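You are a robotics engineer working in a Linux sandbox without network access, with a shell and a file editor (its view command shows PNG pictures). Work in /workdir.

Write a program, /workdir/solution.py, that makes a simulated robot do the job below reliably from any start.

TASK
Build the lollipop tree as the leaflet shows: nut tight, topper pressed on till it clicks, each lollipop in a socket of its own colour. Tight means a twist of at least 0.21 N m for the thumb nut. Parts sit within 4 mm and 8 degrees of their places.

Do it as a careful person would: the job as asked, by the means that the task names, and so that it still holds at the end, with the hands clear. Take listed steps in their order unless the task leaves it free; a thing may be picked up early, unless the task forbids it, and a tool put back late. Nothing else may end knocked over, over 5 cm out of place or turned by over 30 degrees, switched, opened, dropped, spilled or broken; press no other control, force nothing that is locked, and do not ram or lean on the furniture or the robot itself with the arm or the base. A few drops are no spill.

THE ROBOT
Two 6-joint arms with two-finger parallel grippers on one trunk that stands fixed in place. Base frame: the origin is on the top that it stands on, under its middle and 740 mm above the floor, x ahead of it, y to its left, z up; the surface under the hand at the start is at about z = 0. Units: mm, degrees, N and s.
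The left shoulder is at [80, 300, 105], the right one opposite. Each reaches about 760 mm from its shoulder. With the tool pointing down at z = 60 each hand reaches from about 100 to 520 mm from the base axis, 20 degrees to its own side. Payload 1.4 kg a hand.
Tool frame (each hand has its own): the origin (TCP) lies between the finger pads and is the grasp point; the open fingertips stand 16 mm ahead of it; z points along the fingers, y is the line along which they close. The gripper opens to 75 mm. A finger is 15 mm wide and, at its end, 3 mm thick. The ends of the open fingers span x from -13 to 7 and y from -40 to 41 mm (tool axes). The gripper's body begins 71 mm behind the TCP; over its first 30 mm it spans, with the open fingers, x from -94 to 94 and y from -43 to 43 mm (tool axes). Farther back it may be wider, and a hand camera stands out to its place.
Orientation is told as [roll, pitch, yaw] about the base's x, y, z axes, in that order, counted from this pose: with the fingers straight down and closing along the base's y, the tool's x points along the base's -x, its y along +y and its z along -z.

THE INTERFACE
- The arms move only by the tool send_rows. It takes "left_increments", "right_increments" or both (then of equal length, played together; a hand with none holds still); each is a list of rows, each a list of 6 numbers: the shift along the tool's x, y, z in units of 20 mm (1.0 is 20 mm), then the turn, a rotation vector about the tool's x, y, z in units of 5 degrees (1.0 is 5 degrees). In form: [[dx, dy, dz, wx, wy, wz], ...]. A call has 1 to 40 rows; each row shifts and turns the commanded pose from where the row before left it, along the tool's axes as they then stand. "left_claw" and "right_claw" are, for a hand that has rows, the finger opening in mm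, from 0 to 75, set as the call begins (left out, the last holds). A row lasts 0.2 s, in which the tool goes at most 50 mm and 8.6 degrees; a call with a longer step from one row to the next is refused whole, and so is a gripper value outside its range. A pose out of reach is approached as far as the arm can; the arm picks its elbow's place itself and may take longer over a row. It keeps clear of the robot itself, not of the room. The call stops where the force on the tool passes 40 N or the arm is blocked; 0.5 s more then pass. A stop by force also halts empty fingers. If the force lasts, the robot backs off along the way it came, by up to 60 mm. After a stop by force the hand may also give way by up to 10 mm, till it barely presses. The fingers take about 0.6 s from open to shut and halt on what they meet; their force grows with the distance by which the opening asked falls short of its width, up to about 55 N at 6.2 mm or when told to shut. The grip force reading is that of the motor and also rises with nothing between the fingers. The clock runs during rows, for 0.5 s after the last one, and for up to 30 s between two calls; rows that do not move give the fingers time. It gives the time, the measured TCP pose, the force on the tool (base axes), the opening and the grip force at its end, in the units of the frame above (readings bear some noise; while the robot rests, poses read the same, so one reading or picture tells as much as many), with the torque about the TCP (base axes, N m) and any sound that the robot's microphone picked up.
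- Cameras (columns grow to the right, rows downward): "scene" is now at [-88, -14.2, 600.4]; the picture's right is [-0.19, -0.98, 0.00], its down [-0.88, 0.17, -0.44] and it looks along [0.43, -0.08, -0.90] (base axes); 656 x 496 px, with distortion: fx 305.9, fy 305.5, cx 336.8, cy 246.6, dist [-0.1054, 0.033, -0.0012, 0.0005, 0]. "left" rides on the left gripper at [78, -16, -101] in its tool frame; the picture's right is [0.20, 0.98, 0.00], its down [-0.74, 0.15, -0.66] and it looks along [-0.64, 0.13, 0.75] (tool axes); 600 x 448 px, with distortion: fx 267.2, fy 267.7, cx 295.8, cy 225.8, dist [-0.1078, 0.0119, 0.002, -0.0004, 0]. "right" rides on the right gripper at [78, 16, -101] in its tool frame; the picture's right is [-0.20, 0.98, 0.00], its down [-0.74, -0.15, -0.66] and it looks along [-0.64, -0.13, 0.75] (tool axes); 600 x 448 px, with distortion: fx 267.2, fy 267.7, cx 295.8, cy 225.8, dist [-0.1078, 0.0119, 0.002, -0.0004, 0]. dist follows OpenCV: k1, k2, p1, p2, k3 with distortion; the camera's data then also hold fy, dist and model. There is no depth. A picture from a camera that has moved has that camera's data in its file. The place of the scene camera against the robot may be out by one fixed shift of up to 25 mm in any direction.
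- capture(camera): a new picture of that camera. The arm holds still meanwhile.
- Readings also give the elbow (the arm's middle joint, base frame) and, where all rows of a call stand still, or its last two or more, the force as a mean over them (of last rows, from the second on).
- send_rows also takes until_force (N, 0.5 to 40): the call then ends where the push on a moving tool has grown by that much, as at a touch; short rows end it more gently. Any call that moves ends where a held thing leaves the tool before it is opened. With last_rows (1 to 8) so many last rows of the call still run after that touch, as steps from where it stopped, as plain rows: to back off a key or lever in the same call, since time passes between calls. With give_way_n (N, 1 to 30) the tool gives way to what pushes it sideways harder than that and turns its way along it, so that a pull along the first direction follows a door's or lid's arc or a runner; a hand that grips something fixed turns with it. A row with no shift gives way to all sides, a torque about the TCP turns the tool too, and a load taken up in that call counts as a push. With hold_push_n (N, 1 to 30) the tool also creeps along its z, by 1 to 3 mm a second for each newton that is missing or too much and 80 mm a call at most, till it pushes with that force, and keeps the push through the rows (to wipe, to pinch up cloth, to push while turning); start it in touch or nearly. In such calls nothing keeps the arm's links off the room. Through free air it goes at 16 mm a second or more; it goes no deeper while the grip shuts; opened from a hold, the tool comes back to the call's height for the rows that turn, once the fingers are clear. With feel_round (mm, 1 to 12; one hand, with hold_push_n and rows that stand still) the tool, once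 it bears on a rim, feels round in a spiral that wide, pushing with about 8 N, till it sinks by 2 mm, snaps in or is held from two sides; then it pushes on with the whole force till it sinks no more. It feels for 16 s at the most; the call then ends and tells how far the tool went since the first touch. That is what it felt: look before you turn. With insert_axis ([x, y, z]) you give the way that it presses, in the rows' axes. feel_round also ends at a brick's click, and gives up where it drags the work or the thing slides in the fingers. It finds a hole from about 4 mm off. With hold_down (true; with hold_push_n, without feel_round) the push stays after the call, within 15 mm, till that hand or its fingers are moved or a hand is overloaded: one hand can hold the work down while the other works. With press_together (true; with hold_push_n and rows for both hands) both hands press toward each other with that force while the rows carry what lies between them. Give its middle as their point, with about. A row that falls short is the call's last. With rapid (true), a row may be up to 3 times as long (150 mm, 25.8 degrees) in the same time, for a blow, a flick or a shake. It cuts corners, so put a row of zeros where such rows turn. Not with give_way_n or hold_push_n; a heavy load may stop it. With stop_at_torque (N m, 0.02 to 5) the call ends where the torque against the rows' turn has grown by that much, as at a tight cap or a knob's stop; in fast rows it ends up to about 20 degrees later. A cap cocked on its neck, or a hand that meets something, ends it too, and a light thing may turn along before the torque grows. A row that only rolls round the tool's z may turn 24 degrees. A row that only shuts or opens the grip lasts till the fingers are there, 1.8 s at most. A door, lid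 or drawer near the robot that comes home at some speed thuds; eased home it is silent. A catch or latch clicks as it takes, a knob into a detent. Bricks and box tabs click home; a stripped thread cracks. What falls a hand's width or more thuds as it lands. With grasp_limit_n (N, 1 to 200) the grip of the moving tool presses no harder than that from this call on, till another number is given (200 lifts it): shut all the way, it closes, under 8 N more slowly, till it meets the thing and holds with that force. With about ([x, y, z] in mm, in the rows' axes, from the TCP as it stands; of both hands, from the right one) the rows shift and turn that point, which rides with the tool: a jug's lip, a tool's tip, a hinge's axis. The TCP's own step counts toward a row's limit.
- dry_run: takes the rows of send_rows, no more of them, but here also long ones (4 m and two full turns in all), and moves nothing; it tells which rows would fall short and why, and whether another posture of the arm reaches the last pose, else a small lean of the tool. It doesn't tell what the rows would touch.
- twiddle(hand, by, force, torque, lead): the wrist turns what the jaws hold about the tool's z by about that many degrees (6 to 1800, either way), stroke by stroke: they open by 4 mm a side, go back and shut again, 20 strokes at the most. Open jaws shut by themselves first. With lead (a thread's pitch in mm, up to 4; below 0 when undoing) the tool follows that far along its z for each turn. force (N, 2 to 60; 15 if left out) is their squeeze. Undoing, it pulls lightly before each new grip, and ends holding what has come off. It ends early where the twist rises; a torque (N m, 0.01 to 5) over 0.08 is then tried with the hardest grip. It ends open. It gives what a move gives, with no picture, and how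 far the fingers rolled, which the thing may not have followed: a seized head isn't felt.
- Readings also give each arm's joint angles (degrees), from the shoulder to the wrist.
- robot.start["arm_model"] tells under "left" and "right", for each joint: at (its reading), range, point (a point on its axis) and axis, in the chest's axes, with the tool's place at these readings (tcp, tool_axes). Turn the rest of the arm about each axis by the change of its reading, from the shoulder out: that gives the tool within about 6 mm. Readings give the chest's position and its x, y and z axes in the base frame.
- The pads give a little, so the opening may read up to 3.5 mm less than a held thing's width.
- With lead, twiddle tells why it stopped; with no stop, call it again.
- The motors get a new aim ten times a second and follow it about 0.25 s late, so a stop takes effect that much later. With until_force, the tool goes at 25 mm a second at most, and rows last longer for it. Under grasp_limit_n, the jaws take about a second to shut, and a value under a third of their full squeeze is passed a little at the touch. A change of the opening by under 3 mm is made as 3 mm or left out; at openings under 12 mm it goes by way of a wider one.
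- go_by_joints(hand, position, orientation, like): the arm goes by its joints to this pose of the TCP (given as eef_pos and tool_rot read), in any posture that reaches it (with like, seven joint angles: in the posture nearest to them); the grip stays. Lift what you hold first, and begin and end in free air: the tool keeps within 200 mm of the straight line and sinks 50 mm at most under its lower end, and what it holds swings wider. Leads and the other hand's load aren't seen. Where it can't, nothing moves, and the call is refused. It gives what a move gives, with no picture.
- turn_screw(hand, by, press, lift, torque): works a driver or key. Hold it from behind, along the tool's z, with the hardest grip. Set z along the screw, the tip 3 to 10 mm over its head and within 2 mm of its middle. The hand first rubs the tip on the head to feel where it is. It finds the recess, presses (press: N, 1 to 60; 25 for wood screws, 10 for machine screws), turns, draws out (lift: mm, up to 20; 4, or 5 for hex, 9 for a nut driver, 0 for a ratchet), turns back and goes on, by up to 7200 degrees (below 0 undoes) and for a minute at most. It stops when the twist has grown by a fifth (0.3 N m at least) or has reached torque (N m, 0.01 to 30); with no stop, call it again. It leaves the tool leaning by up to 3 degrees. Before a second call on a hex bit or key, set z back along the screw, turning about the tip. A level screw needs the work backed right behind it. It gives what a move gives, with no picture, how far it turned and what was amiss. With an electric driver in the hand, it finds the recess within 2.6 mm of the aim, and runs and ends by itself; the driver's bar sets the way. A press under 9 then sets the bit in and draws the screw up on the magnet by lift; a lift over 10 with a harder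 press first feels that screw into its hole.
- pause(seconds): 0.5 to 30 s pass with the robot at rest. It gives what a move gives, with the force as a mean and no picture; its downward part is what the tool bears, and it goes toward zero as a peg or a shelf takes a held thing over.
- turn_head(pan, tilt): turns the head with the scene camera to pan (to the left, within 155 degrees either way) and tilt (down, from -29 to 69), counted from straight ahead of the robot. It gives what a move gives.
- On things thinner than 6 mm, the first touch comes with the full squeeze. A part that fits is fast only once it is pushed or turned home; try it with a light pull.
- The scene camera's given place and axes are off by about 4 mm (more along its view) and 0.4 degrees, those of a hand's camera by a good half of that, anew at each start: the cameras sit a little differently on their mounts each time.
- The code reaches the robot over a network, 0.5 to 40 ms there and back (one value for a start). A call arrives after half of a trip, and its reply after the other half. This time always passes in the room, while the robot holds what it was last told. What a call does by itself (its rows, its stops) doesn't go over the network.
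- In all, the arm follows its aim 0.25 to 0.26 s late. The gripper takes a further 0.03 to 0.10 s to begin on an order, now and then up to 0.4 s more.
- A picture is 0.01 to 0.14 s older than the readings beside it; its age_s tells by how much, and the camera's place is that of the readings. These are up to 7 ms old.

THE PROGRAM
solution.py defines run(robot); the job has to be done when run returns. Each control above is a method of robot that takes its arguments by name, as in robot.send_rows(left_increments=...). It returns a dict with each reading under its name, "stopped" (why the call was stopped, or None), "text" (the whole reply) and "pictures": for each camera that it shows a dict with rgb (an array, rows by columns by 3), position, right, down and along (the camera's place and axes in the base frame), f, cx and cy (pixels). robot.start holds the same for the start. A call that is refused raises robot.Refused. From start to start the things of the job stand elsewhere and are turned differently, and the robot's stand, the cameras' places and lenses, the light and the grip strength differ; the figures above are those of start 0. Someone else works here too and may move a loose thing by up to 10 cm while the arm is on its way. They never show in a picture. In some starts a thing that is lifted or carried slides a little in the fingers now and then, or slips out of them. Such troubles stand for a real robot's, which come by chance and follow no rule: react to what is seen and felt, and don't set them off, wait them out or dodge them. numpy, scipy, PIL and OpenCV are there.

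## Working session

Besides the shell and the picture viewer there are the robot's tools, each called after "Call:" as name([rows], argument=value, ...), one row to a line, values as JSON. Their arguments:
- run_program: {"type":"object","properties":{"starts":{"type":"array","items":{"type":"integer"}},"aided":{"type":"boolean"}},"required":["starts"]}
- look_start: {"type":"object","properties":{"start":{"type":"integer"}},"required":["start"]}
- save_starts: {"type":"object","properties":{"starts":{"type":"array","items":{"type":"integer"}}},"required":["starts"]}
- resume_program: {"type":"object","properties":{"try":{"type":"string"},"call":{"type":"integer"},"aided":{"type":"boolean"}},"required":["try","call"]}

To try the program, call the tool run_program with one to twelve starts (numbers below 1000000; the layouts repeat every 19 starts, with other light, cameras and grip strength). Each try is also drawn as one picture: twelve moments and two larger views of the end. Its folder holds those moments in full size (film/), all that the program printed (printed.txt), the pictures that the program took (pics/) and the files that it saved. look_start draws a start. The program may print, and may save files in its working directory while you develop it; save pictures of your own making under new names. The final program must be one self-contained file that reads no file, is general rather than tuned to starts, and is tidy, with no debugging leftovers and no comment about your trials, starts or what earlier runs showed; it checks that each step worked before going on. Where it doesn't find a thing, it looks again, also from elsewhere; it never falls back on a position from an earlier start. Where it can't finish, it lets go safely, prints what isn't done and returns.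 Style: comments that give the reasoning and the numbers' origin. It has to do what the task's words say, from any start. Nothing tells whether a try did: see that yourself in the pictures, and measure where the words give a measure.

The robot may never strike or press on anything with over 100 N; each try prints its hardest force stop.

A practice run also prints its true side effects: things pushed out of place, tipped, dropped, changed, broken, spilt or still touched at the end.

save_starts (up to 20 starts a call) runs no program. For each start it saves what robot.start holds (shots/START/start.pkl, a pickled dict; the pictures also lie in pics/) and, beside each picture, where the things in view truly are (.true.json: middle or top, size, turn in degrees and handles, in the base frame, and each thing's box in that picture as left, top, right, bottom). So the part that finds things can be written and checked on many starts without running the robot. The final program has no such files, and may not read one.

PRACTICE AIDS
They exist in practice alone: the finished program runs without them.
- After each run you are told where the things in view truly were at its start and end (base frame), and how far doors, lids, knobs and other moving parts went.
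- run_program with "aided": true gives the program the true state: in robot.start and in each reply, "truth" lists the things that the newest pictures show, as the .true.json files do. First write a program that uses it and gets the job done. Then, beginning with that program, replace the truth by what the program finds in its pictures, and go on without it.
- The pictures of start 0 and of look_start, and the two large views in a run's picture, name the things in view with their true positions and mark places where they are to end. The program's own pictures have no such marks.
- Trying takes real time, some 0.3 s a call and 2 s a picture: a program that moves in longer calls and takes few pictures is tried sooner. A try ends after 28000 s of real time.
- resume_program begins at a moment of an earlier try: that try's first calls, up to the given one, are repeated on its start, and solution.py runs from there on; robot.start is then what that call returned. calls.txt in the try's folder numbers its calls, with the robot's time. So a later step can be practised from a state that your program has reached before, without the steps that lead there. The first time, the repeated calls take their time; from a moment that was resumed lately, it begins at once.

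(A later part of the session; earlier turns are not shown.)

View /tmp/a.png

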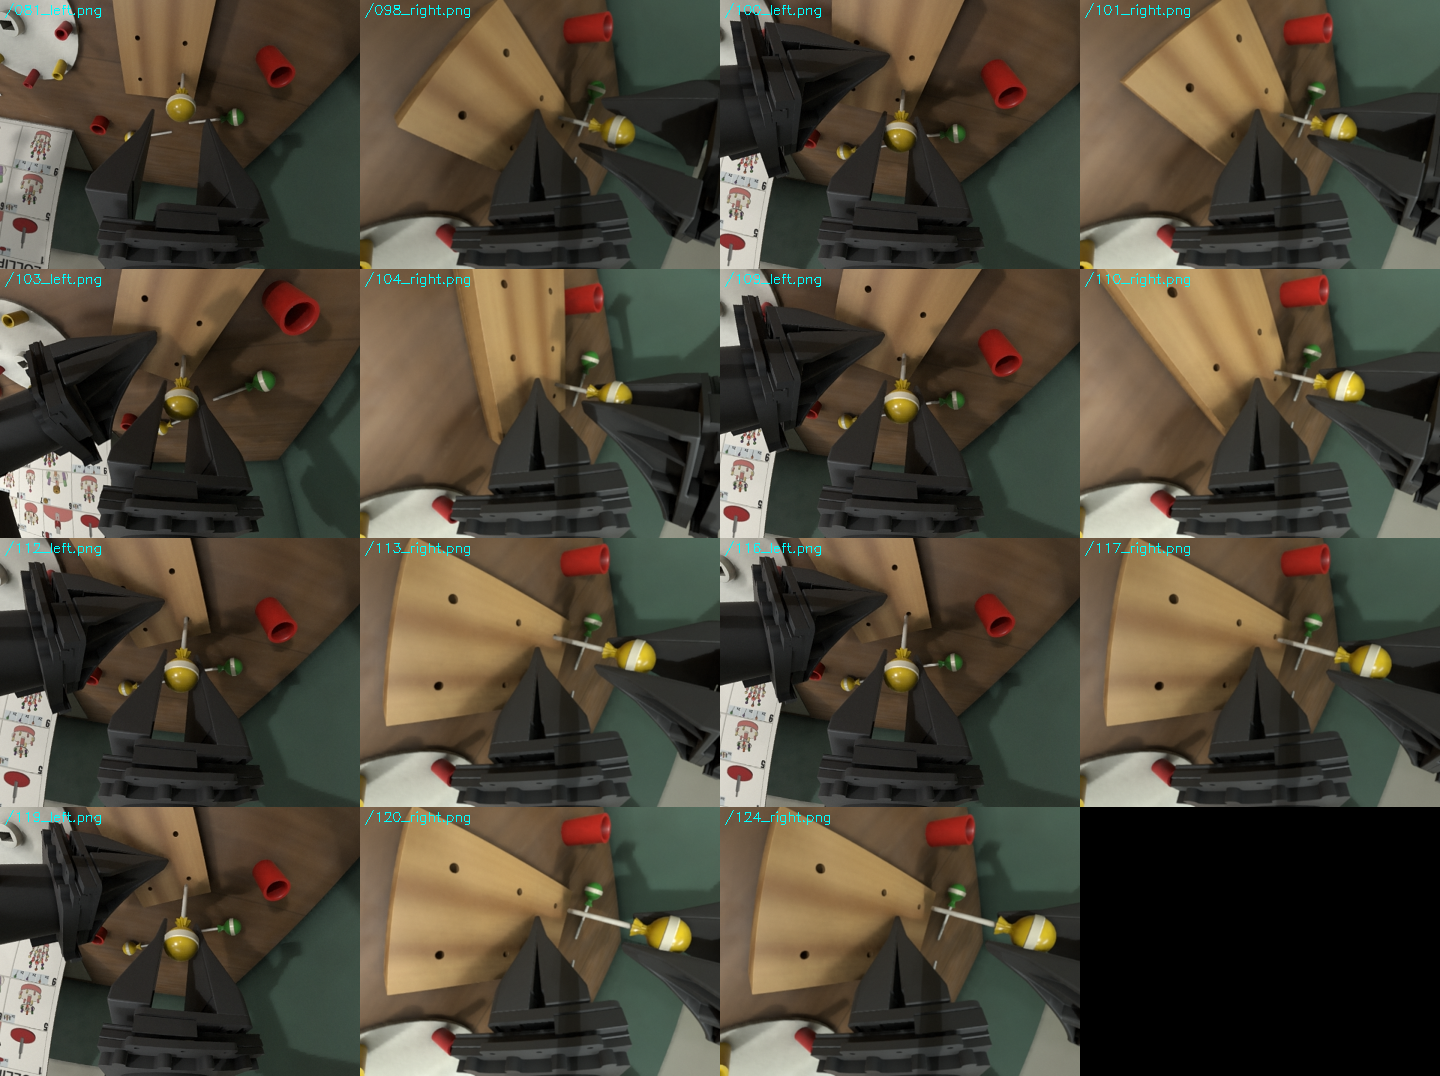

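```bash
cd /workdir && ls && ls dev src && wc -l src/*.py && cat dev/build.sh && cat dev/hook.py && cat dev/full.py
```

```text
dev
pics
runs
shots
solution.py
src
start0
dev:
build.sh
calls.py
det.py
dims.py
dry.py
e1.py
e10.py
e11.py
e12.py
e13.py
e14.py
e15.py
e2.py
e3.py
e4.py
e5.py
e6.py
e7.py
e8.py
e9.py
exp_survey.py
full.py
hook.py
lib.py
mock.py
mont.py
old
resume.txt
sub.py

src:
00_head.py
10_geometry.py
20_shapes.py
30_arm.py
40_camera.py
50_parts.py
60_fitting.py
65_finding.py
68_calibration.py
70_workplace.py
75_planning.py
80_handling.py
85_building.py
90_job.py
    11 src/00_head.py
   189 src/10_geometry.py
   152 src/20_shapes.py
   322 src/30_arm.py
   115 src/40_camera.py
    83 src/50_parts.py
   164 src/60_fitting.py
   359 src/65_finding.py
   138 src/68_calibration.py
   224 src/70_workplace.py
   144 src/75_planning.py
   338 src/80_handling.py
   350 src/85_building.py
   158 src/90_job.py
  2747 total
#!/bin/bash
# build.sh [dev files...]
cd /workdir; cat src/*.py > solution.py; for f in "$@"; do cat dev/$f >> solution.py; done; python -c "import ast;ast.parse(open('solution.py').read())" && wc -l solution.py


# ---- dev only ----
import pickle as _pk, time as _tm, os as _os, traceback as _tb
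np.set_printoptions(linewidth=200, suppress=True, precision=1)
_CAP, _BAD = [6000, 9], [0]
class Spy:
    def __init__(s, robot):
        s._r = robot; s.start = robot.start; s.Refused = robot.Refused; s.n = 0; s.log = [('start', {}, s._lite(robot.start))]; s.truth = {}; s.t0=_tm.time(); s._see(robot.start)
    def _see(s, r):
        if r.get('truth'): s.truth = r['truth']
    def _lite(s, r):
        r = dict(r)
        if r.get('pictures'): r['pictures'] = {k: {a: b for a, b in p.items() if a != 'rgb'} for k, p in r['pictures'].items()}
        return r
    def __getattr__(s, name):
        if name.startswith('_'): raise AttributeError(name)
        def call(**kw):
            if _tm.time() - s.t0 > _CAP[0] or _BAD[0] > _CAP[1]: raise KeyboardInterrupt('dev cap')
            r = getattr(s._r, name)(**kw); s.n += 1; s.log.append((name, kw, s._lite(r))); s._see(r)
            return r
        return call
    def dump(s): _pk.dump(s.log, open('log.pkl', 'wb'))
class _P(_pk.Pickler):
    def persistent_id(s, o):
        if isinstance(o, Spy): return 'robot'
        if isinstance(o, type) and globals().get(o.__name__) is o and o.__name__ not in ('Rotation',): return o.__name__
Arm.girth = 0.0; View.links = []
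def ck_load(f, robot=None):
    class U(_pk.Unpickler):
        def persistent_load(s, n): return robot if n == 'robot' else globals()[n]
    import gzip
    w = U(open(f, 'rb')).load(); w.head.arms = w.arms; w.arms[0].partner, w.arms[1].partner = w.arms[::-1]; return w
def ck(w, name):
    r = w.head.robot; w.dev = None; f = f'ck_{r.n}_{name}.pkl'; cal = getattr(w, 'calibration', None)
    if cal: del w.calibration
    _P(open(f, 'wb')).dump(w)
    log(f, 'clock', round(max(a.reply['clock'] for a in w.arms)), 'real', round(_tm.time() - r.t0))
def _resume(robot):
    if robot.start.get('clock', 0) == 0 and 'left_eef_pos' in robot.start and not _os.path.exists('/workdir/dev/resume.txt'): return None
    f = open('/workdir/dev/resume.txt').read().strip(); w = ck_load('/workdir/runs/' + f, robot); robot.n = int(f.split('ck_')[1].split('_')[0]); return w
def run(robot):
    robot = Spy(robot); _R.append(robot)
    try: experiment(robot, _resume(robot))
    except KeyboardInterrupt: print('dev cap')
    except Exception: print(_tb.format_exc()[-500:])
    finally: robot.dump()
_R = []
def log(*a): _BAD[0] += a[0] == 'TROUBLE'; print(_R[0].n if _R else '', *[round(float(x), 2) if isinstance(x, (float, np.floating)) else x for x in a], file=open('log.txt', 'a'))
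def tru(robot, name, near):
    c = [t for t in robot.truth if t['name'] == name]
    t = min(c, key=lambda t: norm(np.array(t['centre']) - near)) if c else None
    return t and (np.array(t['centre']), t.get('yaw'), t.get('tilt'))
def extra(arm): return [l for l in arm.reply['text'].split('\n') if l and not l.startswith(('left_', 'right_', 'clock', 'chest', 'head')) and 'allow a turn' not in l]
def dump(w, name, *a):
    w.dev = a; r = w.head.robot; cal = w.__dict__.pop('calibration', None); _P(open(f'ck_{r.n}_{name}.pkl', 'wb')).dump(w)
def experiment(robot, w):
    import resource
    main(robot); log('end', round(_tm.time() - robot.t0), 'cpu', round(_tm.process_time()), 'rss', resource.getrusage(0).ru_maxrss // 1000)
```

```bash
cd /workdir && cat src/80_handling.py src/90_job.py
```

```text
# ----------------------------------------------------------------------------------------------
# Taking things and putting them down
# ----------------------------------------------------------------------------------------------

class Handling(Workplace):
    """The workplace, with the means to move what lies loose on it."""

    def __init__(self, robot):
        super().__init__(robot)
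        self.play = 12  # the fingers open at least this much wider than the thing
        self.failed = []  # grasps that came to nothing
        self.searched = None  # the place round which things were last looked for

    def clearances(self, arm, thing, grasps, part, play, wanted=True):
        """For any array of grasps, the least gap round the hand and the way by which it lifts the thing.

        That way is straight up, or else back along the fingers; from a rack it is along the stick.
        """
        others, balls = self.known([thing]), load_balls(thing)
        space, obstacles = Space(arm, others + rest_of(thing, part), width_of(thing, part) + play), Obstacles(others)
        touching = min(0, obstacles.gap(balls[None, :, :3], balls[:, 3])[0]) - 1.5
        gaps, outs = np.full(grasps.shape[:-2], -99.0), np.zeros(grasps.shape[:-2] + (3,))
        for out in [-thing.axis] if racked(thing) else [Z, -grasps[..., :3, 2]]:
            out = np.broadcast_to(out, outs.shape)
            gap = space.way_gap(approaches(grasps, out), wanted & (gaps < 3) & (out[..., 2] > 0.3))
            for lift in LIFTS[1:]:
                good = gap > 0
                gap[good] -= 99 * (obstacles.gap(balls[:, :3] + lift * out[good][:, None], balls[:, 3]) < touching)
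            outs[gap > gaps], gaps = out[gap > gaps], np.maximum(gap, gaps)
        return gaps, outs

    def grasp_scores(self, arm, thing, grasps, part, wanted=True):
        """A score for each grasp: by how clear the hand is, and how unlike it is to those that failed."""
        gaps, outs = self.clearances(arm, thing, grasps, part, self.play, wanted)
        scores = np.where(gaps > LEAST_GAP, 2 * np.minimum(gaps, 6), -99) - askew(thing, grasps, part) - 2 * (outs[..., 2] < 1)
        for failed in self.failed:
            alike = np.exp(2 * (np.sum(grasps[..., :3, :3] * failed[:3, :3], (-1, -2)) - 3))  # 1/e at 40 degrees
            scores -= 12 * alike * (norm(grasps[..., :3, 3] - failed[:3, 3]) < 25)
        return scores

    def fitting_scores(self, goal, more=()):
        """For each arm, how well the goal is reached in each hold and turn of the grasp."""
        held, costs = holds(goal.thing)
        rated = []
        for arm in self.arms:
            scores = goal.rate(Space(arm, self.known() + list(more), width_of(goal.thing) + 10), held)[0]
            if "tier" in goal.thing.kind:  # its hole fits the post in two ways
                scores = np.maximum(scores, np.roll(scores, len(TURNS) // 2, 1))
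            else:  # any turn will do; the fewer are clear, the less the hold may differ from the one meant
                scarce = np.array([0, 30, 12, 4, 1, 0])[np.minimum((scores > 0).sum(1), 5)]
                scores = (scores.max(1) - scarce)[:, None] + np.zeros(len(TURNS))
            rated.append(scores - costs[:, None])
        return rated

    def best_grasp(self, things, rated):
        """Arm, thing and pose of the best grasp from which one of the things can be fitted; or None."""
        best, plan = -40, None
        for thing, (arm, fitting) in product(things, zip(self.arms, rated)):
            grasps = fitting_grasps(thing, stances(thing))
            scores = self.grasp_scores(arm, thing, grasps, BODY, fitting > -40) + fitting
            if scores.max() > best:
                best, plan = scores.max(), (arm, thing, grasps[np.unravel_index(scores.argmax(), scores.shape)])
        return plan

    def free_spots(self, thing, rated, n=1500):
        """Poses in which a thing could lie clear of all others, and what each is worth as its next place."""
        places = self.rng.uniform([70, -520, 0], [520, 520, 0], (n, 3))
        poses = shift(places) @ turn(2, self.rng.uniform(0, 360, n)) @ laid_flat(thing.at(turn(1, 90 * (thing.kind in STALKED))))
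        balls = load_balls(thing.at(np.eye(4)))
        middles = carry(poses, balls[:, :3])
        room = Obstacles(self.known([thing])).gap(middles, balls[:, 3])
        poses = poses[(room > 18) & self.on_table(middles, 50).all(1)][:250]
        # A place where no arm can take it for fitting is worth the more, the nearer it is to both.
        worth = -20 - np.max([norm(poses[:, :3, 3] - arm.foot) for arm in self.arms], 0) / 10
        turns = slice(18, 19) if thing.kind in STALKED else slice(0, None, 3)  # a lying stick is taken from above
        if rated is None:  # it will wait there while the tree grows
            worth -= np.maximum(0, 220 - norm(poses[:, :3, 3] - self.tree[0].place)) / 2
        for arm, fitting in zip(self.arms, rated or []):
            space = Space(arm, self.known([thing]), width_of(thing) + 24)
            gaps = space.way_gap(approaches(fitting_grasps(thing, poses)[:, :, turns], Z), fitting[:, turns] > -40)
            # Two holds that will do leave some room for it to roll.
            scores = np.sort(np.where(gaps > 4, 2 * np.minimum(gaps, 6) + fitting[:, turns], -99).reshape(len(poses), -1))
            worth = np.maximum(worth, (2 * scores[:, -1] + np.maximum(scores[:, -2], 0)) / 3)
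        cramped = np.max([np.maximum(0, 200 - norm(poses[:, :3, 3] - t.place)) for t in self.room if t.kind == "trunk"], 0)
        return poses, worth - cramped / 12 - norm(poses[:, :3, 3] - thing.place) / 100

    def laying_plan(self, arm, thing, width, held, spots):
        """For each way that a thing is held (tool poses in its frame) and each spot, the tool's pose and a score."""
        space = Space(arm, self.known([thing]), width + 10)
        if thing.kind in STALKED:  # it may lie on any side: the one that keeps the hand off the table and upright
            rolls = turn(2, np.arange(0, 360, 3.0))
            tools = spots[0] @ rolls[:, None] @ held
            lowest = (carry(tools, space.hand[:, :3])[..., 2] - space.hand[:, 3]).min(-1)
            held = rolls[(np.minimum(lowest, 3) - 10 * tools[..., 2, 2]).argmax(0)] @ held
        poses = spots @ held[:, None]
        gaps = space.way_gap(approaches(poses, Z))
        return poses, np.where(gaps > 0, 2 * np.minimum(gaps, 6), -999)

    def best_shift(self, thing, rated):
        """Score, arm and grasp for laying a thing where it is better taken, with the spots and their worth."""
        spots, worth = self.free_spots(thing, rated)
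        best, plan = -300, None
        for arm, part in product(self.arms if len(spots) else [], handles(thing)):
            grasps = any_grasps(thing, part)
            scores = self.grasp_scores(arm, thing, grasps, part)
            good = np.argsort(-scores - self.rng.uniform(0, 3, len(scores)))[:16]
            good = good[scores[good] > -40]
            near = np.argsort(-np.where(norm(spots[:, :3, 3] - arm.foot) < 480, worth, -999))[:50]
            if len(good):
                laying = self.laying_plan(arm, thing, width_of(thing, part), inverse(thing.pose) @ grasps[good], spots[near])[1]
                total = scores[good] + (laying + worth[near]).max(1)
                if total.max() > best:
                    best, plan = total.max(), ((arm, thing, grasps[good[total.argmax()]], part), spots, worth)
        return best, plan

    def reach(self, arm, pose):
        """Takes a hand to the pose from which it goes straight into a tight place, and comes back to."""
        self.park(but=arm)
        self.travel(arm, arm.joints(pose))
        arm.way_back = pose, arm.width + 10 if arm.load else arm.opening

    def finds_as_known(self, thing, view):
        """Places a thing anew by a close view. If it or a neighbour has gone, it looks for them instead."""
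        fit = refit(thing, [view], self.known([thing]), (6, 3, 1.2))
        sure, pose = belief(thing, fit), fit.pose
        if thing.kind in STALKED and sure < 0.6 and not rests(thing):
            sure, pose = surest([(sure, pose), fit_stalk(thing, [view], self.known([thing]))])
        log("seen", thing.name, sure, pose[:3, 3] - thing.place)
        # A neighbour that has gone from its place may now lie under the fingers.
        fresh = self.searched is not None and norm(self.searched - thing.place) < 5
        neighbours = [t for t in self.things if t is not thing and t.kind not in ("leaflet", "rack") and norm(t.place - thing.place) < 220]
        lost = [t for t in neighbours if not fresh and self.gone(t, [view])] + [thing] * int(sure < 0.4)
        self.searched = thing.place if lost else None
        if lost:
            log("lost", [t.name for t in lost])
            self.things = [t for t in self.things if t not in lost]
            self.search(lost[-1].place * [1, 1, 0])
        else:
            thing.pose = pose
        return not lost

    def pick(self, arm, thing, grasp, part=BODY):
        """Takes a thing and lifts it; tells whether it did."""
        width, before = width_of(thing, part), thing.pose
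        rooms = [(play, *self.clearances(arm, thing, grasp[None], part, play)) for play in (26, 20, self.play)]
        play, _, (out,) = max(rooms, key=lambda room: min(room[0] / 2, room[1][0] + 4))
        if abs(arm.opening - width - play) > 1:
            arm.claw(width + play)
        self.failed.append(grasp)
        self.reach(arm, shift(HOVER * out) @ grasp)
        if not self.finds_as_known(thing, snap(arm)):
            return False
        after = thing.pose if "tier" in thing.kind else frame(thing.place, thing.axis, before[:3, 0])
        grasp = after @ inverse(before) @ grasp
        if norm(grasp[:3, 3] - self.failed[-1][:3, 3]) > 3 and self.clearances(arm, thing, grasp[None], part, play)[0][0] < 0:
            return False
        arm.way_back = shift(HOVER * out) @ grasp, arm.opening
        there = not arm.line(shift(7 * out) @ grasp) and arm.settle(grasp, (0, 0, 8))
        if there:
            arm.claw(0)
        log("shut", there, part, out, arm.opening, step_of(inverse(grasp) @ arm.pose), arm.force)
        self.things.remove(thing)
        if not there or not max(1, width - 4.5) < arm.opening < width + 3:
            arm.back_out()
            self.search(thing.place * [1, 1, 0])
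            return False
        load = thing.at(inverse(arm.pose) @ thing.pose)
        if part == BODY:  # the fingers have drawn it to their middle
            load.pose = shift(-middle_of(load) * Y) @ load.pose
        if thing.kind in RINGS and load.axis[2] > 0:
            load.pose = end_for_end(load)
        arm.load, arm.width = load, width
        self.failed.pop()
        arm.back_out()
        return True

    def measure_load(self, arm, views):
        """Finds how the held thing sits in the fingers; tells how sure that is."""
        held, others = arm.held, self.things + self.tree
        if held.kind in STALKED:
            sure, pose = fit_stalk(held, views, others + [arm.as_seen()], arm.pose[:3, 1])
        else:
            if held.kind == "nut":  # over the white tier its wall mirrors that, and only its face looks like brass
                held.solids = [rod((HEIGHTS["nut"] - 0.6) * Z, HEIGHTS["nut"] * Z, width_of(held) / 2, "brass")]
            fit = Fit(held, views, (2, 1, 2, 2, 4, 3), (4, 2, 1), others, arm.pose)
            sure, pose = belief(held, fit), fit.pose
        log("held", sure, (inverse(arm.pose) @ pose - arm.load.pose)[:3, 3], step_of(inverse(arm.pose) @ pose @ inverse(arm.load.pose))[3:], arm.opening)
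        if sure > 0.3:
            arm.load.pose = inverse(arm.pose) @ pose
        return sure

    def lay_down(self, arm, spots, worth):
        """Lays the held thing at the best of the spots; from a little higher if the fingers would meet the table."""
        thing = arm.held
        for drop in (0.5, 6, 15) if len(spots) else ():
            poses, scores = self.laying_plan(arm, thing, arm.width, inverse(arm.load.pose)[None], shift(drop * Z) @ spots)
            if scores.max() > 0:
                break
        else:
            raise Trouble(f"there is no room to lay the {thing.name} down")
        pose = poses[0, (scores[0] + worth).argmax()]
        self.reach(arm, shift(HOVER * Z) @ pose)
        arm.line(shift(7 * Z) @ pose, 8)
        arm.settle(pose, middle_of(arm.load), 1.0)
        thing.pose, arm.load = laid_flat(arm.held), None
        self.things.append(thing)
        arm.back_out()
        log("laid", self.things[-1].place, drop)

    def shift_aside(self, things, rated):
        """Lays one of the things where it is better taken; tells whether there was a grasp for that.

        If need be, it makes do with less room round the fingers and less distance from the robot itself.
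        """
        usual = self.room, self.play
        tight = trunk([arm.foot for arm in self.arms], 2) + [t for t in self.room if t.kind != "trunk"], 7
        for self.room, self.play in usual, tight:
            try:
                _, plan = max([self.best_shift(thing, rated) for thing in things] + [(-999, None)], key=lambda plan: plan[0])
                taken = plan and self.pick(*plan[0])
            finally:
                self.room, self.play = usual
            if taken:
                self.lay_down(plan[0][0], *plan[1:])
            if plan:
                return True
        return False

    def holding_plan(self, thing, rack):
        """The arm that holds a rack down while the other works on this lollipop in it; its pose and force."""
        half, stick = rack.solids[0].half[:2], carry(inverse(rack.pose), [thing.place])[0, :2]
        spots = self.rng.uniform(-1, 1, (60000, 2)) * (half - 18)
        points = carry(rack.pose, np.c_[spots, np.full(len(spots), RACK_TOP)])
        ahead, roll = self.rng.normal(size=(2, len(spots), 3))
        poses = frame(points, ahead * [0.8, 0.8, 0] - Z, roll) @ shift(-FINGERTIP)
        # The share of the press that holds the stick's place down, against tipping over any edge.
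        share = np.minimum((half + spots) / (half + stick), (half - spots) / (half - stick)).min(1)
        other_hand = Thing("hand", [rod(0 * Z, 55 * Z, 45), rod(50 * Z, 300 * Z, 112)], shift(thing.place))
        holder = max(self.arms, key=lambda arm: norm(arm.foot - thing.place))  # the nearer arm has the harder part
        q = holder.joints(poses)
        lead = holder.lead(q, -Z, points)
        # An arm whose aim is 90 mm off counts as blocked.
        force = np.minimum(12, 78 / norm((forward(q + lead, holder.side) - forward(q, holder.side))[:, :3, 3]))
        scores = np.minimum(share * force, 3.5) * np.minimum(norm(spots - stick), 70)
        good = np.flatnonzero((spare(q) > 3) & (spare(q + lead * force[:, None]) > 0) & (poses[:, 2, 2] < -0.58))
        good = good[np.argsort(-scores[good])][:3000]
        good = good[Space(holder, [other_hand, rack], 0).way_gap(shift([8 * Z]) @ poses[good, None]) > 4]
        good = good[Space(holder, self.known([rack]), 0).way_gap(shift([0 * Z, 45 * Z]) @ poses[good, None]) > 10]
        if not len(good):
            raise Trouble("no hand can hold the rack down")
        log("hold", stick, spots[good[0]], share[good[0]], force[good[0]], poses[good[0], :3, 2])
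        return holder, poses[good[0]], force[good[0]]

    def work_loose(self, thing, rack):
        """Walks a wedged lollipop along the crack that it is in, into the next hole.

        The wood grips the stick with about 10 N, and the rack weighs 1.5, so pulling would only lift
        the rack. One hand holds that down, and the other twists the stick to and fro: each twist
        lets it creep by about a millimetre.
        """
        holder, pose, force = self.holding_plan(thing, rack)
        arm, held = holder.partner, shift((-7, 0, -6)) @ turn(1, 5)  # deep in the fingers, or it would work out of them
        way, swings = to_hole(thing, rack), turn(2, 30 * np.sin(np.linspace(0, 2 * np.pi, 29)))
        holder.claw(0)
        self.reach(holder, shift(45 * Z) @ pose)
        holder.line(shift(10 * Z) @ pose)
        holder.settle(shift(3 * Z) @ pose, FINGERTIP)
        rest = shift(-2 * Z) @ holder.aim
        # The fingers close along the rack's length: that way the stick tips easily, and they keep it upright.
        turns = frame(thing.place, thing.axis, rack.pose[:3, 1]) @ turn(2, [0, 180, 10, -10, 170, 190, 20, -20, 160, 200])
        ways = turns[:, None] @ swings[::7] @ inverse(held)
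        gaps = Space(arm, self.known([thing]) + [holder.as_seen()], 45).way_gap(np.concatenate([ways, shift(40 * Z) @ ways], 1))
        log("twister", gaps, way)
        if gaps.max() < 10:
            raise Trouble("no hand has room to twist the wedged lollipop")
        stance = turns[(gaps >= min(gaps.max(), 20)).argmax()]
        arm.claw(45)
        self.travel(arm, arm.joints(shift(40 * Z) @ stance @ inverse(held)))
        home = thing.place.copy()
        for share in np.linspace(0.4, 1, 5):  # the ball works out of the fingers, so it is taken anew now and then
            holder.press(rest, -force * Z, FINGERTIP)  # a stop by force will have ended the press
            fit = Fit(Thing("ball", thing.solids[:1], thing.pose), [snap(arm)], (6, 6, 1, 1, 1, 1), (10, 4, 1.5), self.hands())
            log("ball", fit.quality, fit.pose[:3, 3] - home, tru(arm.robot, thing.name, thing.place))
            if fit.quality < 0.4:
                break
            stance[:3, 3] = fit.pose[:3, 3]
            grasp = stance @ inverse(held)
            arm.way_back = shift(40 * Z) @ grasp, 45
            stopped = arm.line(shift(7 * Z) @ grasp) or not arm.settle(grasp) or arm.claw(0)
            for _ in range(2):
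                if not stopped and arm.opening > width_of(thing) - 5:
                    stopped = arm.follow(shift(home + share * way - stance[:3, 3] - 2 * Z) @ stance @ swings @ inverse(held))
                    snap(arm)
                    log("twist", stopped and stopped[:70], (arm.pose @ held)[:3, 3] - home, arm.force, arm.torque * 10, arm.opening, np.array(arm.reply[holder.name + "_wrist_force"]), np.array(arm.reply[holder.name + "_eef_pos"]), tru(arm.robot, thing.name, thing.place))
            thing.pose[:2, 3] = stance[:2, 3] = (arm.pose @ held)[:2, 3]
            arm.way_back = shift(40 * Z) @ stance @ inverse(held), 45
            arm.back_out()
        holder.press(rest, 0 * Z, FINGERTIP)
        holder.back_out()
        self.things.remove(thing)
        views = self.look_at(rack.place + 40 * Z, 2, (220, 300), (45, 85))
        rack.pose = refit(rack, views, self.known([rack]), (16, 8, 4, 2)).pose
        self.update(views)
        log("rack", rack.place, bearing(rack.pose[:3, 0]), [(t.place, to_hole(t, rack)) for t in self.things if racked(t)])

    def walled_in(self):
        """The lollipops, and the topper, that no hand could take once the tree is up."""
        crown = Thing("crown", [rod(40 * Z, 145 * Z, 108), rod(145 * Z, 215 * Z, 80)], self.tree[0].pose)
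        near = [thing for thing in self.things if thing.kind in STALKED and norm(thing.place - crown.place) < 260]
        self.room.append(crown)
        walled = [thing for thing in near if all(self.grasp_scores(arm, thing, any_grasps(thing, part), part).max() < -20
                                                 for arm, part in product(self.arms, handles(thing)))]
        self.room.remove(crown)
        return walled

    def fetch(self, goal):
        """Gets the goal's part into a hand, held so that it can be fitted; gives that arm."""
        rated = self.fitting_scores(goal)
        if max(scores.max() for scores in rated) < -40:
            raise Trouble(f"no hand can reach the place of the {goal.thing.name}")
        for _ in range(8):
            things = [thing for thing in self.things if thing.name == goal.thing.name]
            plan = self.best_grasp(things, rated)
            if not things:
                self.search()
                if not any(thing.name == goal.thing.name for thing in self.things):
                    break
            elif plan:
                if self.pick(*plan):
                    return plan[0]
            elif not self.shift_aside(things, rated):
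                neighbours = [t for t in self.things if t not in things and t.kind not in ("rack", "leaflet")
                              and any(norm(t.place - thing.place) < 130 for thing in things)]
                if not self.shift_aside(neighbours, None):
                    break
        raise Trouble(f"the {goal.thing.name} couldn't be found or taken")


# ----------------------------------------------------------------------------------------------
# The job
# ----------------------------------------------------------------------------------------------

class Job(Builder):
    """The steps in the leaflet's order, each checked, and tried again where it failed."""

    TRIES = 5

    def __init__(self, robot):
        super().__init__(robot)
        self.undone = ["the sleeves and tiers", "the nut", "the topper", "the lower lollipops", "the upper lollipops"]

    def free_hands(self):
        """Backs both hands out and lays down what they hold."""
        for arm in self.arms:
            arm.back_out()
        for arm in self.arms:
            if arm.load:
                self.lay_down(arm, *self.free_spots(arm.held, None))

    def recover(self):
        """Gets back to empty hands, and to knowing where the tree and the loose parts are."""
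        near = min((arm.pose[:3, 3] for arm in self.arms), key=lambda place: place[2]) * [1, 1, 0]
        self.free_hands()
        self.measure_tree()
        if self.missing():
            self.search(near)

    def attempt(self, step, *arguments):
        failed = False
        for _ in range(self.TRIES):
            try:
                if failed:
                    self.recover()
                return step(*arguments)
            except (Trouble, ValueError) as trouble:  # the second is a fit that had nothing to go by
                print(f"Trying again: {trouble}.")
                log("TROUBLE", trouble, [(f.name, f.lineno) for f in _tb.extract_tb(trouble.__traceback__)][1:])
                failed, reason = True, str(trouble)
        raise Trouble(reason)

    def confirm(self, goal, views):
        """Whether a part sits in its seat; where these views don't show that, it looks from elsewhere."""
        return views and self.sits(goal, views) or self.sits(goal, self.look_at(goal.seat[:3, 3], 2, (170, 240), (20, 60)))

    def fit(self, goal):
        """Gets a part into its seat, and sees that it is there."""
        views = (self.plant if goal.thing.kind in STALKED else self.slip_on)(goal)
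        # The short sleeve is red on red and can't be seen; the height of the tier on it tells.
        if goal.thing.kind != "short sleeve" and self.confirm(goal, views) is False:
            self.tree.pop()
            raise Trouble(f"the {goal.thing.name} isn't in its seat")
        ck(self, goal.thing.kind.replace(" ", ""))

    def make_room(self):
        """Lays aside what would be out of reach later."""
        for _ in range(8):
            if not self.shift_aside(self.walled_in(), None):
                break

    def stack(self):
        """The sleeves and the tiers."""
        self.attempt(self.make_room)
        self.attempt(self.measure_post)
        z = HEIGHTS["base"]
        for thing in sleeve("short sleeve"), tier("large tier"), sleeve("long sleeve"), tier("small tier"):
            self.attempt(self.fit, Goal(thing, self.tree[0], shift(z * Z), STUD_TOP + 5 - z, (0, 12, 25, 40)))
            z += HEIGHTS[thing.kind]

    def fasten(self):
        """The nut."""
        self.attempt(self.fit, Goal(nut(), self.tree[0], shift(THREAD_TOP * Z), STUD_TOP + 4 - THREAD_TOP, (0, 12)))
        self.attempt(self.screw, Goal(nut(), self.tree[0], shift(STACK_TOP * Z), STUD_TOP + 8 - STACK_TOP))
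        self.attempt(self.measure_tree)
        ck(self, "tight")

    def crown(self):
        """The topper. Its place is given on the upper tier, which the cameras can see, and lined up by the nut."""
        upper, thing = self.tiers[1], topper()
        hub = HEIGHTS[upper.kind]
        pose = shift(Z * (hub + STUD_TOP - STACK_TOP - TOPPER_DEPTH + length_of(thing))) @ FLIP
        mark = rod(Z * hub, Z * (hub + HEIGHTS["nut"]), width_of(nut()) / 2, "brass")
        goal = Goal(thing, upper, pose, TOPPER_DEPTH + 4, mark=mark)

        def set_and_press():
            if self.tree[-1].kind == "topper" and self.confirm(goal, []) is False:  # a failed press took it off
                self.tree.pop()
            if self.tree[-1].kind != "topper":
                self.fit(goal)
            self.press_topper()

        self.attempt(set_and_press)
        self.attempt(self.measure_tree)
        ck(self, "pressed")

    def empty_sockets(self, goals):
        """Those of the goals whose seats are empty when the tree is looked at from round about."""
        self.measure_tree()
        views = self.look_at(self.tiers[1].place, 3, (200, 260), (30, 65))
        empty = [goal for goal in goals if self.sits(goal, views) is False and self.confirm(goal, []) is False]
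        self.tree = [thing for thing in self.tree if all(norm(thing.place - goal.seat[:3, 3]) > 10 for goal in empty)]
        return empty

    def fill(self, tier):
        """A tier's lollipops; gives the goals that are left. One that fails doesn't hold up the others."""
        goals = left = self.socket_goals(tier)
        for _ in range(2):
            for goal in left:
                try:
                    self.attempt(self.fit, goal)
                except Trouble as trouble:
                    print(f"Leaving it for now: {trouble}.")
                    self.attempt(self.recover)
            left = self.attempt(self.empty_sockets, goals)
            if not left:
                break
        return left

    def build(self):
        for tries_left in (2, 1, 0):
            try:
                self.survey()
                break
            except Trouble:
                if not tries_left:
                    raise
        if self.missing():
            self.search()
        ck(self, "survey")
        for step in self.stack, self.fasten, self.crown:
            step()
            self.undone.pop(0)
        for thing in self.tiers:
            left = self.fill(thing)
            self.undone.pop(0)
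            self.undone += [f"a {goal.thing.name} in the {thing.name}" for goal in left]

    def finish(self):
        """Lets go of everything and takes the hands clear, as far as that can be done."""
        for step in self.free_hands, self.park:
            try:
                step()
            except Trouble as trouble:
                print(f"While clearing the hands: {trouble}.")
        print("Not done: " + "; ".join(self.undone) if self.undone else "The tree is built.")


def main(robot):
    job = Job(robot)
    try:
        job.build()
    except Trouble as trouble:
        print(f"Giving up: {trouble}.")
    finally:
        job.finish()
```

```bash
cd /workdir && cat src/00_head.py src/10_geometry.py src/20_shapes.py
```

```text
"""Builds the lollipop tree."""

from itertools import combinations, product

import cv2
import numpy as np
from scipy import ndimage
from scipy.sparse import csr_matrix
from scipy.spatial.transform import Rotation

cv2.setNumThreads(1)


# ----------------------------------------------------------------------------------------------
# Geometry
# ----------------------------------------------------------------------------------------------

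X, Y, Z = np.eye(3)


def unit(v):
    v = np.asarray(v, float)
    return v / np.maximum(np.linalg.norm(v, axis=-1, keepdims=True), 1e-12)


def norm(v):
    return np.linalg.norm(v, axis=-1)


def angle(a, b):
    return np.degrees(np.arccos(np.clip(np.sum(unit(a) * unit(b), -1), -1, 1)))


def heading(degrees):
    """Level unit vectors at these angles from the base's x."""
    a = np.radians(degrees)
    return np.stack([np.cos(a), np.sin(a), np.zeros_like(a)], -1)


def bearing(v):
    return np.degrees(np.arctan2(v[..., 1], v[..., 0]))


def square_to(axis):
    """Two unit vectors that make a right-handed frame with this axis."""
    u = unit(np.cross(Y if abs(axis[1]) < 0.9 else Z, axis))
    return u, np.cross(axis, u)


def turn(axis, degrees):
    """Poses (4 x 4) that turn about axis 0, 1 or 2; an array of angles gives an array of poses."""
    a = np.radians(np.asarray(degrees, float))
    i, j = (axis + 1) % 3, (axis + 2) % 3
    T = np.zeros(a.shape + (4, 4))
    T[..., axis, axis] = T[..., 3, 3] = 1
    T[..., i, i] = T[..., j, j] = np.cos(a)
    T[..., j, i] = np.sin(a)
    T[..., i, j] = -T[..., j, i]
    return T


def shift(p):
    p = np.asarray(p, float)
    T = np.broadcast_to(np.eye(4), p.shape[:-1] + (4, 4)).copy()
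    T[..., :3, 3] = p
    return T


def frame(origin, z, x_like):
    """Poses with this origin and z, whose x lies as near to x_like as it can."""
    z = unit(z)
    y = unit(np.cross(z, x_like))
    origin, y, z = np.broadcast_arrays(np.asarray(origin, float), y, z)
    T = shift(origin)
    T[..., :3, :3] = np.stack([np.cross(y, z), y, z], -1)
    return T


def inverse(T):
    out = T.copy()
    out[..., :3, :3] = np.swapaxes(T[..., :3, :3], -1, -2)
    out[..., :3, 3] = -np.einsum("...ji,...j->...i", T[..., :3, :3], T[..., :3, 3])
    return out


def carry(T, points):
    """Points (n x 3) given in the frames T, in the frame that T is given in."""
    return np.asarray(points, float) @ np.swapaxes(T[..., :3, :3], -1, -2) + T[..., None, :3, 3]


def pose_of(step):
    """A shift (mm) and a rotation vector (degrees) as a pose."""
    T = shift(step[:3])
    T[:3, :3] = Rotation.from_rotvec(step[3:], degrees=True).as_matrix()
    return T


def mounted_about(T, step):
    """A pose shifted along the base's axes and turned about them, through its own origin."""
    return shift(T[:3, 3]) @ pose_of(step) @ shift(-T[:3, 3]) @ T


def step_of(T):
    return np.r_[T[:3, 3], Rotation.from_matrix(T[:3, :3]).as_rotvec(degrees=True)]


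def between(A, B, mm=10.0, degrees=4.0):
    """Poses on the straight way from A (left out) to B, no farther apart than told."""
    step = step_of(inverse(A) @ B)
    n = max(1, int(np.ceil(max(norm(step[:3]) / mm, norm(step[3:]) / degrees))))
    return np.array([A @ pose_of(step * (i + 1) / n) for i in range(n)])


def least_squares(residuals, x, steps=8):
    """Gauss-Newton with numerical slopes; gives the solution and its covariance."""
    x = np.array(x, float)
    for _ in range(steps):
        r = residuals(x)
        J = np.stack([(residuals(x + d) - r) / 1e-3 for d in np.eye(len(x)) * 1e-3], 1)
        covariance = np.linalg.inv(J.T @ J + 1e-9 * np.eye(len(x)))
        change = covariance @ (J.T @ r)
        x -= change
        if np.abs(change).max() < 3e-3:
            break
    return x, covariance


# ----------------------------------------------------------------------------------------------
# Kinematics
# ----------------------------------------------------------------------------------------------

# The six joints in right-handed angles: base yaw, shoulder, elbow, wrist pitch, wrist swing, roll.
# Axes, offsets and ranges are those of robot.start["arm_model"]; side is +1 left, -1 right.
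JOINT_AXES = (2, 1, 1, 1, 0, 2)
LINKS = ((20, 0, 105), (0, 0, 264), (-60, 0, 245), (0, 0, 74.1), (0, 0, 0), (44, 0, 166.3))
JOINT_LOW = np.array([-148.0, -88, 15, -88, -88, -118])  # with the elbow at 14 the arm is straight
JOINT_HIGH = np.array([148.0, 118, 175, 88, 88, 118])
TOOL_DOWN = np.diag([-1.0, 1, -1, 1])

# Weight (N) at the middle of each link from the upper arm on, as usual for an arm of this size.
# Under it the gears bend (degrees per N m) and take up their play (degrees) unseen by the motors;
# both were fitted to hand camera pictures over the whole workspace.
LINK_WEIGHTS = (0, 14, 10, 4.4, 3.9, 6.9)
GEAR_BEND = np.array([0, 0.04, 0.08, 0.18, 0.2, 0])
GEAR_PLAY = np.array([0, 0, 0, 0.13, 0.13, 0.08])
YAW_PLAY = 0.1


def arm_foot(side):
    return np.array([60.0, 300 * side, 0])


def chain(q, side):
    """The frames of the six joints and of the tool, for any array of joint angles."""
    q = np.asarray(q, float)
    T, frames = shift(arm_foot(side)), []
    for k, (axis, link) in enumerate(zip(JOINT_AXES, LINKS)):
        T = T @ turn(axis, q[..., k])
        frames.append(T)
        T = T @ shift(link)
    return frames + [T]


def forward(q, side):
    return chain(q, side)[-1]


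def backward(T, side):
    """Joint angles (elbow up) for any array of tool poses; where the arm is too short, it is stretched toward them."""
    wrist = (T @ shift(-np.array(LINKS[5])))[..., :3, 3] - arm_foot(side)
    yaw = bearing(wrist)
    M = turn(2, -yaw) @ T
    lean = np.degrees(np.arctan2(M[..., 0, 2], M[..., 2, 2])) % 360
    swing = -np.degrees(np.arcsin(np.clip(M[..., 1, 2], -1, 1)))
    roll = bearing((turn(0, -swing) @ turn(1, -lean) @ M)[..., :3, 0])
    out = norm(wrist[..., :2]) - LINKS[0][0] - LINKS[3][2] * np.sin(np.radians(lean))
    up = wrist[..., 2] - LINKS[0][2] - LINKS[3][2] * np.cos(np.radians(lean))
    upper, fore = LINKS[1][2], norm(LINKS[2])
    bend = np.arccos(np.clip((out**2 + up**2 - upper**2 - fore**2) / (2 * upper * fore), -1, 1))
    shoulder = np.degrees(np.arctan2(out, up) - np.arctan2(fore * np.sin(bend), upper + fore * np.cos(bend)))
    elbow = np.degrees(bend + np.arctan2(-LINKS[2][0], LINKS[2][2]))
    return np.stack([yaw, shoulder, elbow, lean - shoulder - elbow, swing, roll], -1)


def sag(q, side):
    """How far the links hang off the motors' angles under their own weight."""
    frames = chain(q, side)
    places = [F[..., :3, 3] for F in frames]
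    middles = [(a + b) / 2 for a, b in zip(places[:5], places[1:6])]
    middles.append((frames[5] @ shift([5, 0, 80]))[..., :3, 3])
    torque = np.stack([
        sum(np.sum(np.cross(middles[k] - places[j], -Z) * frames[j][..., :3, axis], -1) * LINK_WEIGHTS[k]
            for k in range(j, 6)) for j, axis in enumerate(JOINT_AXES)], -1) / 1000
    return GEAR_BEND * torque + GEAR_PLAY * np.tanh(torque / 0.03)


def read_pose(reply, name):
    """The tool's pose as the motors tell it."""
    roll, pitch, yaw = reply[name + "_tool_rot"]
    return shift(reply[name + "_eef_pos"]) @ turn(2, yaw) @ turn(1, pitch) @ turn(0, roll) @ TOOL_DOWN


# ----------------------------------------------------------------------------------------------
# Shapes, for keeping clear of things and for knowing them in pictures
# ----------------------------------------------------------------------------------------------

class Solid:
    """A box with rounded upright edges (radius) and a rounded skin (skin), given by its middle.

    That one form covers blocks, rods and balls, and with a radius that grows by flare toward its
    top, cones. corners are points whose hull is the shape.
    """

    def __init__(self, pose, half, radius, skin, colour, corners=None, flare=0.0):
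        self.pose, self.half, self.radius, self.skin = pose, np.array(half, float), radius, skin
        self.colour, self.corners, self.flare = colour, corners, flare
        self.extent = self.half + skin + (radius + abs(flare)) * (X + Y)

    def distance(self, points):
        """From points in the thing's frame; below zero inside."""
        local = (points - self.pose[:3, 3]) @ self.pose[:3, :3]
        x, y, z = np.moveaxis(np.abs(local) - self.half, -1, 0)
        out = np.hypot(np.maximum(x, 0), np.maximum(y, 0)) + np.minimum(np.maximum(x, y), 0) - self.radius
        if self.flare:
            out = out - self.flare * np.clip(local[..., 2] / self.half[2], -1, 1)
        return np.hypot(np.maximum(out, 0), np.maximum(z, 0)) + np.minimum(np.maximum(out, z), 0) - self.skin


def ring(radius, z, n=48):
    return heading(np.arange(n) * 360 / n) * radius + Z * z


def ball(middle, radius, colour=None):
    return Solid(shift(middle), (0, 0, 0), 0, radius, colour)


def rod(a, b, radius, colour=None, radius_b=None):
    """A cylinder from a to b, or with radius_b a cone."""
    a, b = np.array(a, float), np.array(b, float)
    radius_b, half = radius_b or radius, norm(b - a) / 2
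    pose = frame((a + b) / 2, b - a, square_to(unit(b - a))[0])
    corners = carry(pose, np.r_[ring(radius, -half), ring(radius_b, half)])
    return Solid(pose, (0, 0, half), (radius + radius_b) / 2, 0, colour, corners, (radius_b - radius) / 2)


def block(pose, size, colour=None):
    half = np.array(size) / 2
    return Solid(pose, half, 0, 0, colour, carry(pose, half * list(product((-1, 1), repeat=3))))


class Thing:
    """Solids that move together. kind says what it is; pose is None while its place isn't known."""

    def __init__(self, kind, solids, pose=None, colour=None, name=None):
        self.kind, self.solids, self.pose, self.colour, self.name = kind, solids, pose, colour, name or kind

    @property
    def place(self):
        return self.pose[:3, 3]

    @property
    def axis(self):
        return self.pose[:3, 2]

    def at(self, pose):
        return Thing(self.kind, self.solids, pose, self.colour, self.name)

    def distance(self, points):
        local = (points - self.place) @ self.pose[:3, :3]
        return np.min([solid.distance(local) for solid in self.solids], 0)

    def bounds(self):
        poses = self.pose @ np.array([solid.pose for solid in self.solids])
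        reach = np.einsum("nij,nj->ni", np.abs(poses[:, :3, :3]), [solid.extent for solid in self.solids])
        return (poses[:, :3, 3] - reach).min(0), (poses[:, :3, 3] + reach).max(0)


class Obstacles:
    """Things to keep clear of."""

    FAR = 25.0  # gaps wider than this aren't told apart

    def __init__(self, things):
        self.things = [(thing, *thing.bounds()) for thing in things]

    def gap(self, middles, radii):
        """The least gap to any thing, for each of n sets of balls (n x m x 3)."""
        least = np.full(len(middles), self.FAR)
        if not len(middles):
            return least
        reach = np.broadcast_to(radii, middles.shape[:2])
        low = (middles - reach[..., None]).min(0) - self.FAR
        high = (middles + reach[..., None]).max(0) + self.FAR
        for thing, a, b in self.things:
            columns = np.flatnonzero(((low < b) & (high > a)).all(1))
            if len(columns):
                p, r = middles[:, columns], reach[:, columns]
                near = np.nonzero(np.maximum(a - p, p - b).max(-1) < r + self.FAR)
                np.minimum.at(least, near[0], thing.distance(p[near]) - r[near])
        return least

    def hide(self, eyes, point):
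        """For each eye, whether something stands between it and the point."""
        way = np.r_[np.arange(0.01, 0.4, 0.015), np.arange(0.4, 0.95, 0.04)]
        return self.gap(point + (eyes - point)[:, None] * way[:, None], 0.0) < 2


# The hand in its tool frame, traced from pictures of it. A finger is a wedge: at each z it reaches
# from the x given here to x = 6.5, with this thickness.
FINGER = ((15.5, -5, 2.5), (8, -9.5, 4.5), (0, -15, 6), (-9, -21, 8), (-20, -31, 11), (-33, -42, 16),
          (-48, -66, 21), (-62, -94, 24))
FINGERTIP = 15.5 * Z


def hand_balls(opening, side):
    """Balls (x, y, z, radius) that cover the hand, the camera first."""
    balls = [(76, -16 * side, -100, 17)] + [(x, -0.15 * x * side, -110, 10) for x in (0, 25, 50)]  # camera, bracket
    for z, x, thick in FINGER:
        r = thick / 2
        row = np.linspace(x + r, 6.5 - r, 2 + int((6.5 - x) / max(7, 1.4 * thick)))
        balls += [(x, s * (opening / 2 + r), min(z, 15.5 - r), r) for x in row for s in (-1, 1)]
    balls += [(x, y, -82, 14) for x in np.linspace(-82, -6, 6) for y in (-29, 29)]  # the body's sides
    balls += [(x, 0, -82, 14) for x in (-57, -32, -6)]
    balls += [(-87, y, z, 10) for y in np.linspace(-34, 34, 6) for z in (-68, -83)]  # its back
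    balls += [(-44, 0, z, 31) for z in (-112, -140, -170)]  # motors
    return np.array(balls, float)


# Balls on the links, by the joint frame that they ride in: upper arm and elbow, forearm, wrist and its motor.
LINK_BALLS = ((1, [(0, 0, 150, 48), (0, 0, 205, 50), (0, 0, 264, 56)]),
              (2, [(-60, 0, z, 42) for z in (25, 80, 135, 190, 245)]),
              (3, [(0, 0, 30, 42), (0, 0, 74, 42), (-60, 0, 74, 41)]))


def arm_balls(q, side, hand):
    """Middles (n x m x 3) and radii of the balls on the links and of these balls on the tool."""
    frames = chain(q, side)
    groups = [(frames[k], np.array(balls, float)) for k, balls in LINK_BALLS] + [(frames[6], hand)]
    return (np.concatenate([carry(F, balls[:, :3]) for F, balls in groups], -2),
            np.concatenate([balls[:, 3] for _, balls in groups]))


def trunk(feet, pad):
    """The mast with the head, and each arm's plate and first joint.

    The controller keeps the hands about 12 mm off their hulls; pad allows for that.
    """
    mast = [rod(0 * Z, 50 * Z, 53 + pad / 2), rod(50 * Z, 90 * Z, 38 + pad / 2), rod(50 * Z, 560 * Z, 22 + pad),
            ball((-40, 0, 590), 100)]
    pedestal = [block(np.eye(4), np.array([74, length, 2 * height]) + 2 * pad) for length, height in ((202, 10), (140, 35))]
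    pedestal.append(rod(0 * Z, 140 * Z, 58 + pad))
    return [Thing("trunk", mast, np.eye(4))] + [Thing("trunk", pedestal, shift(foot)) for foot in feet]
```

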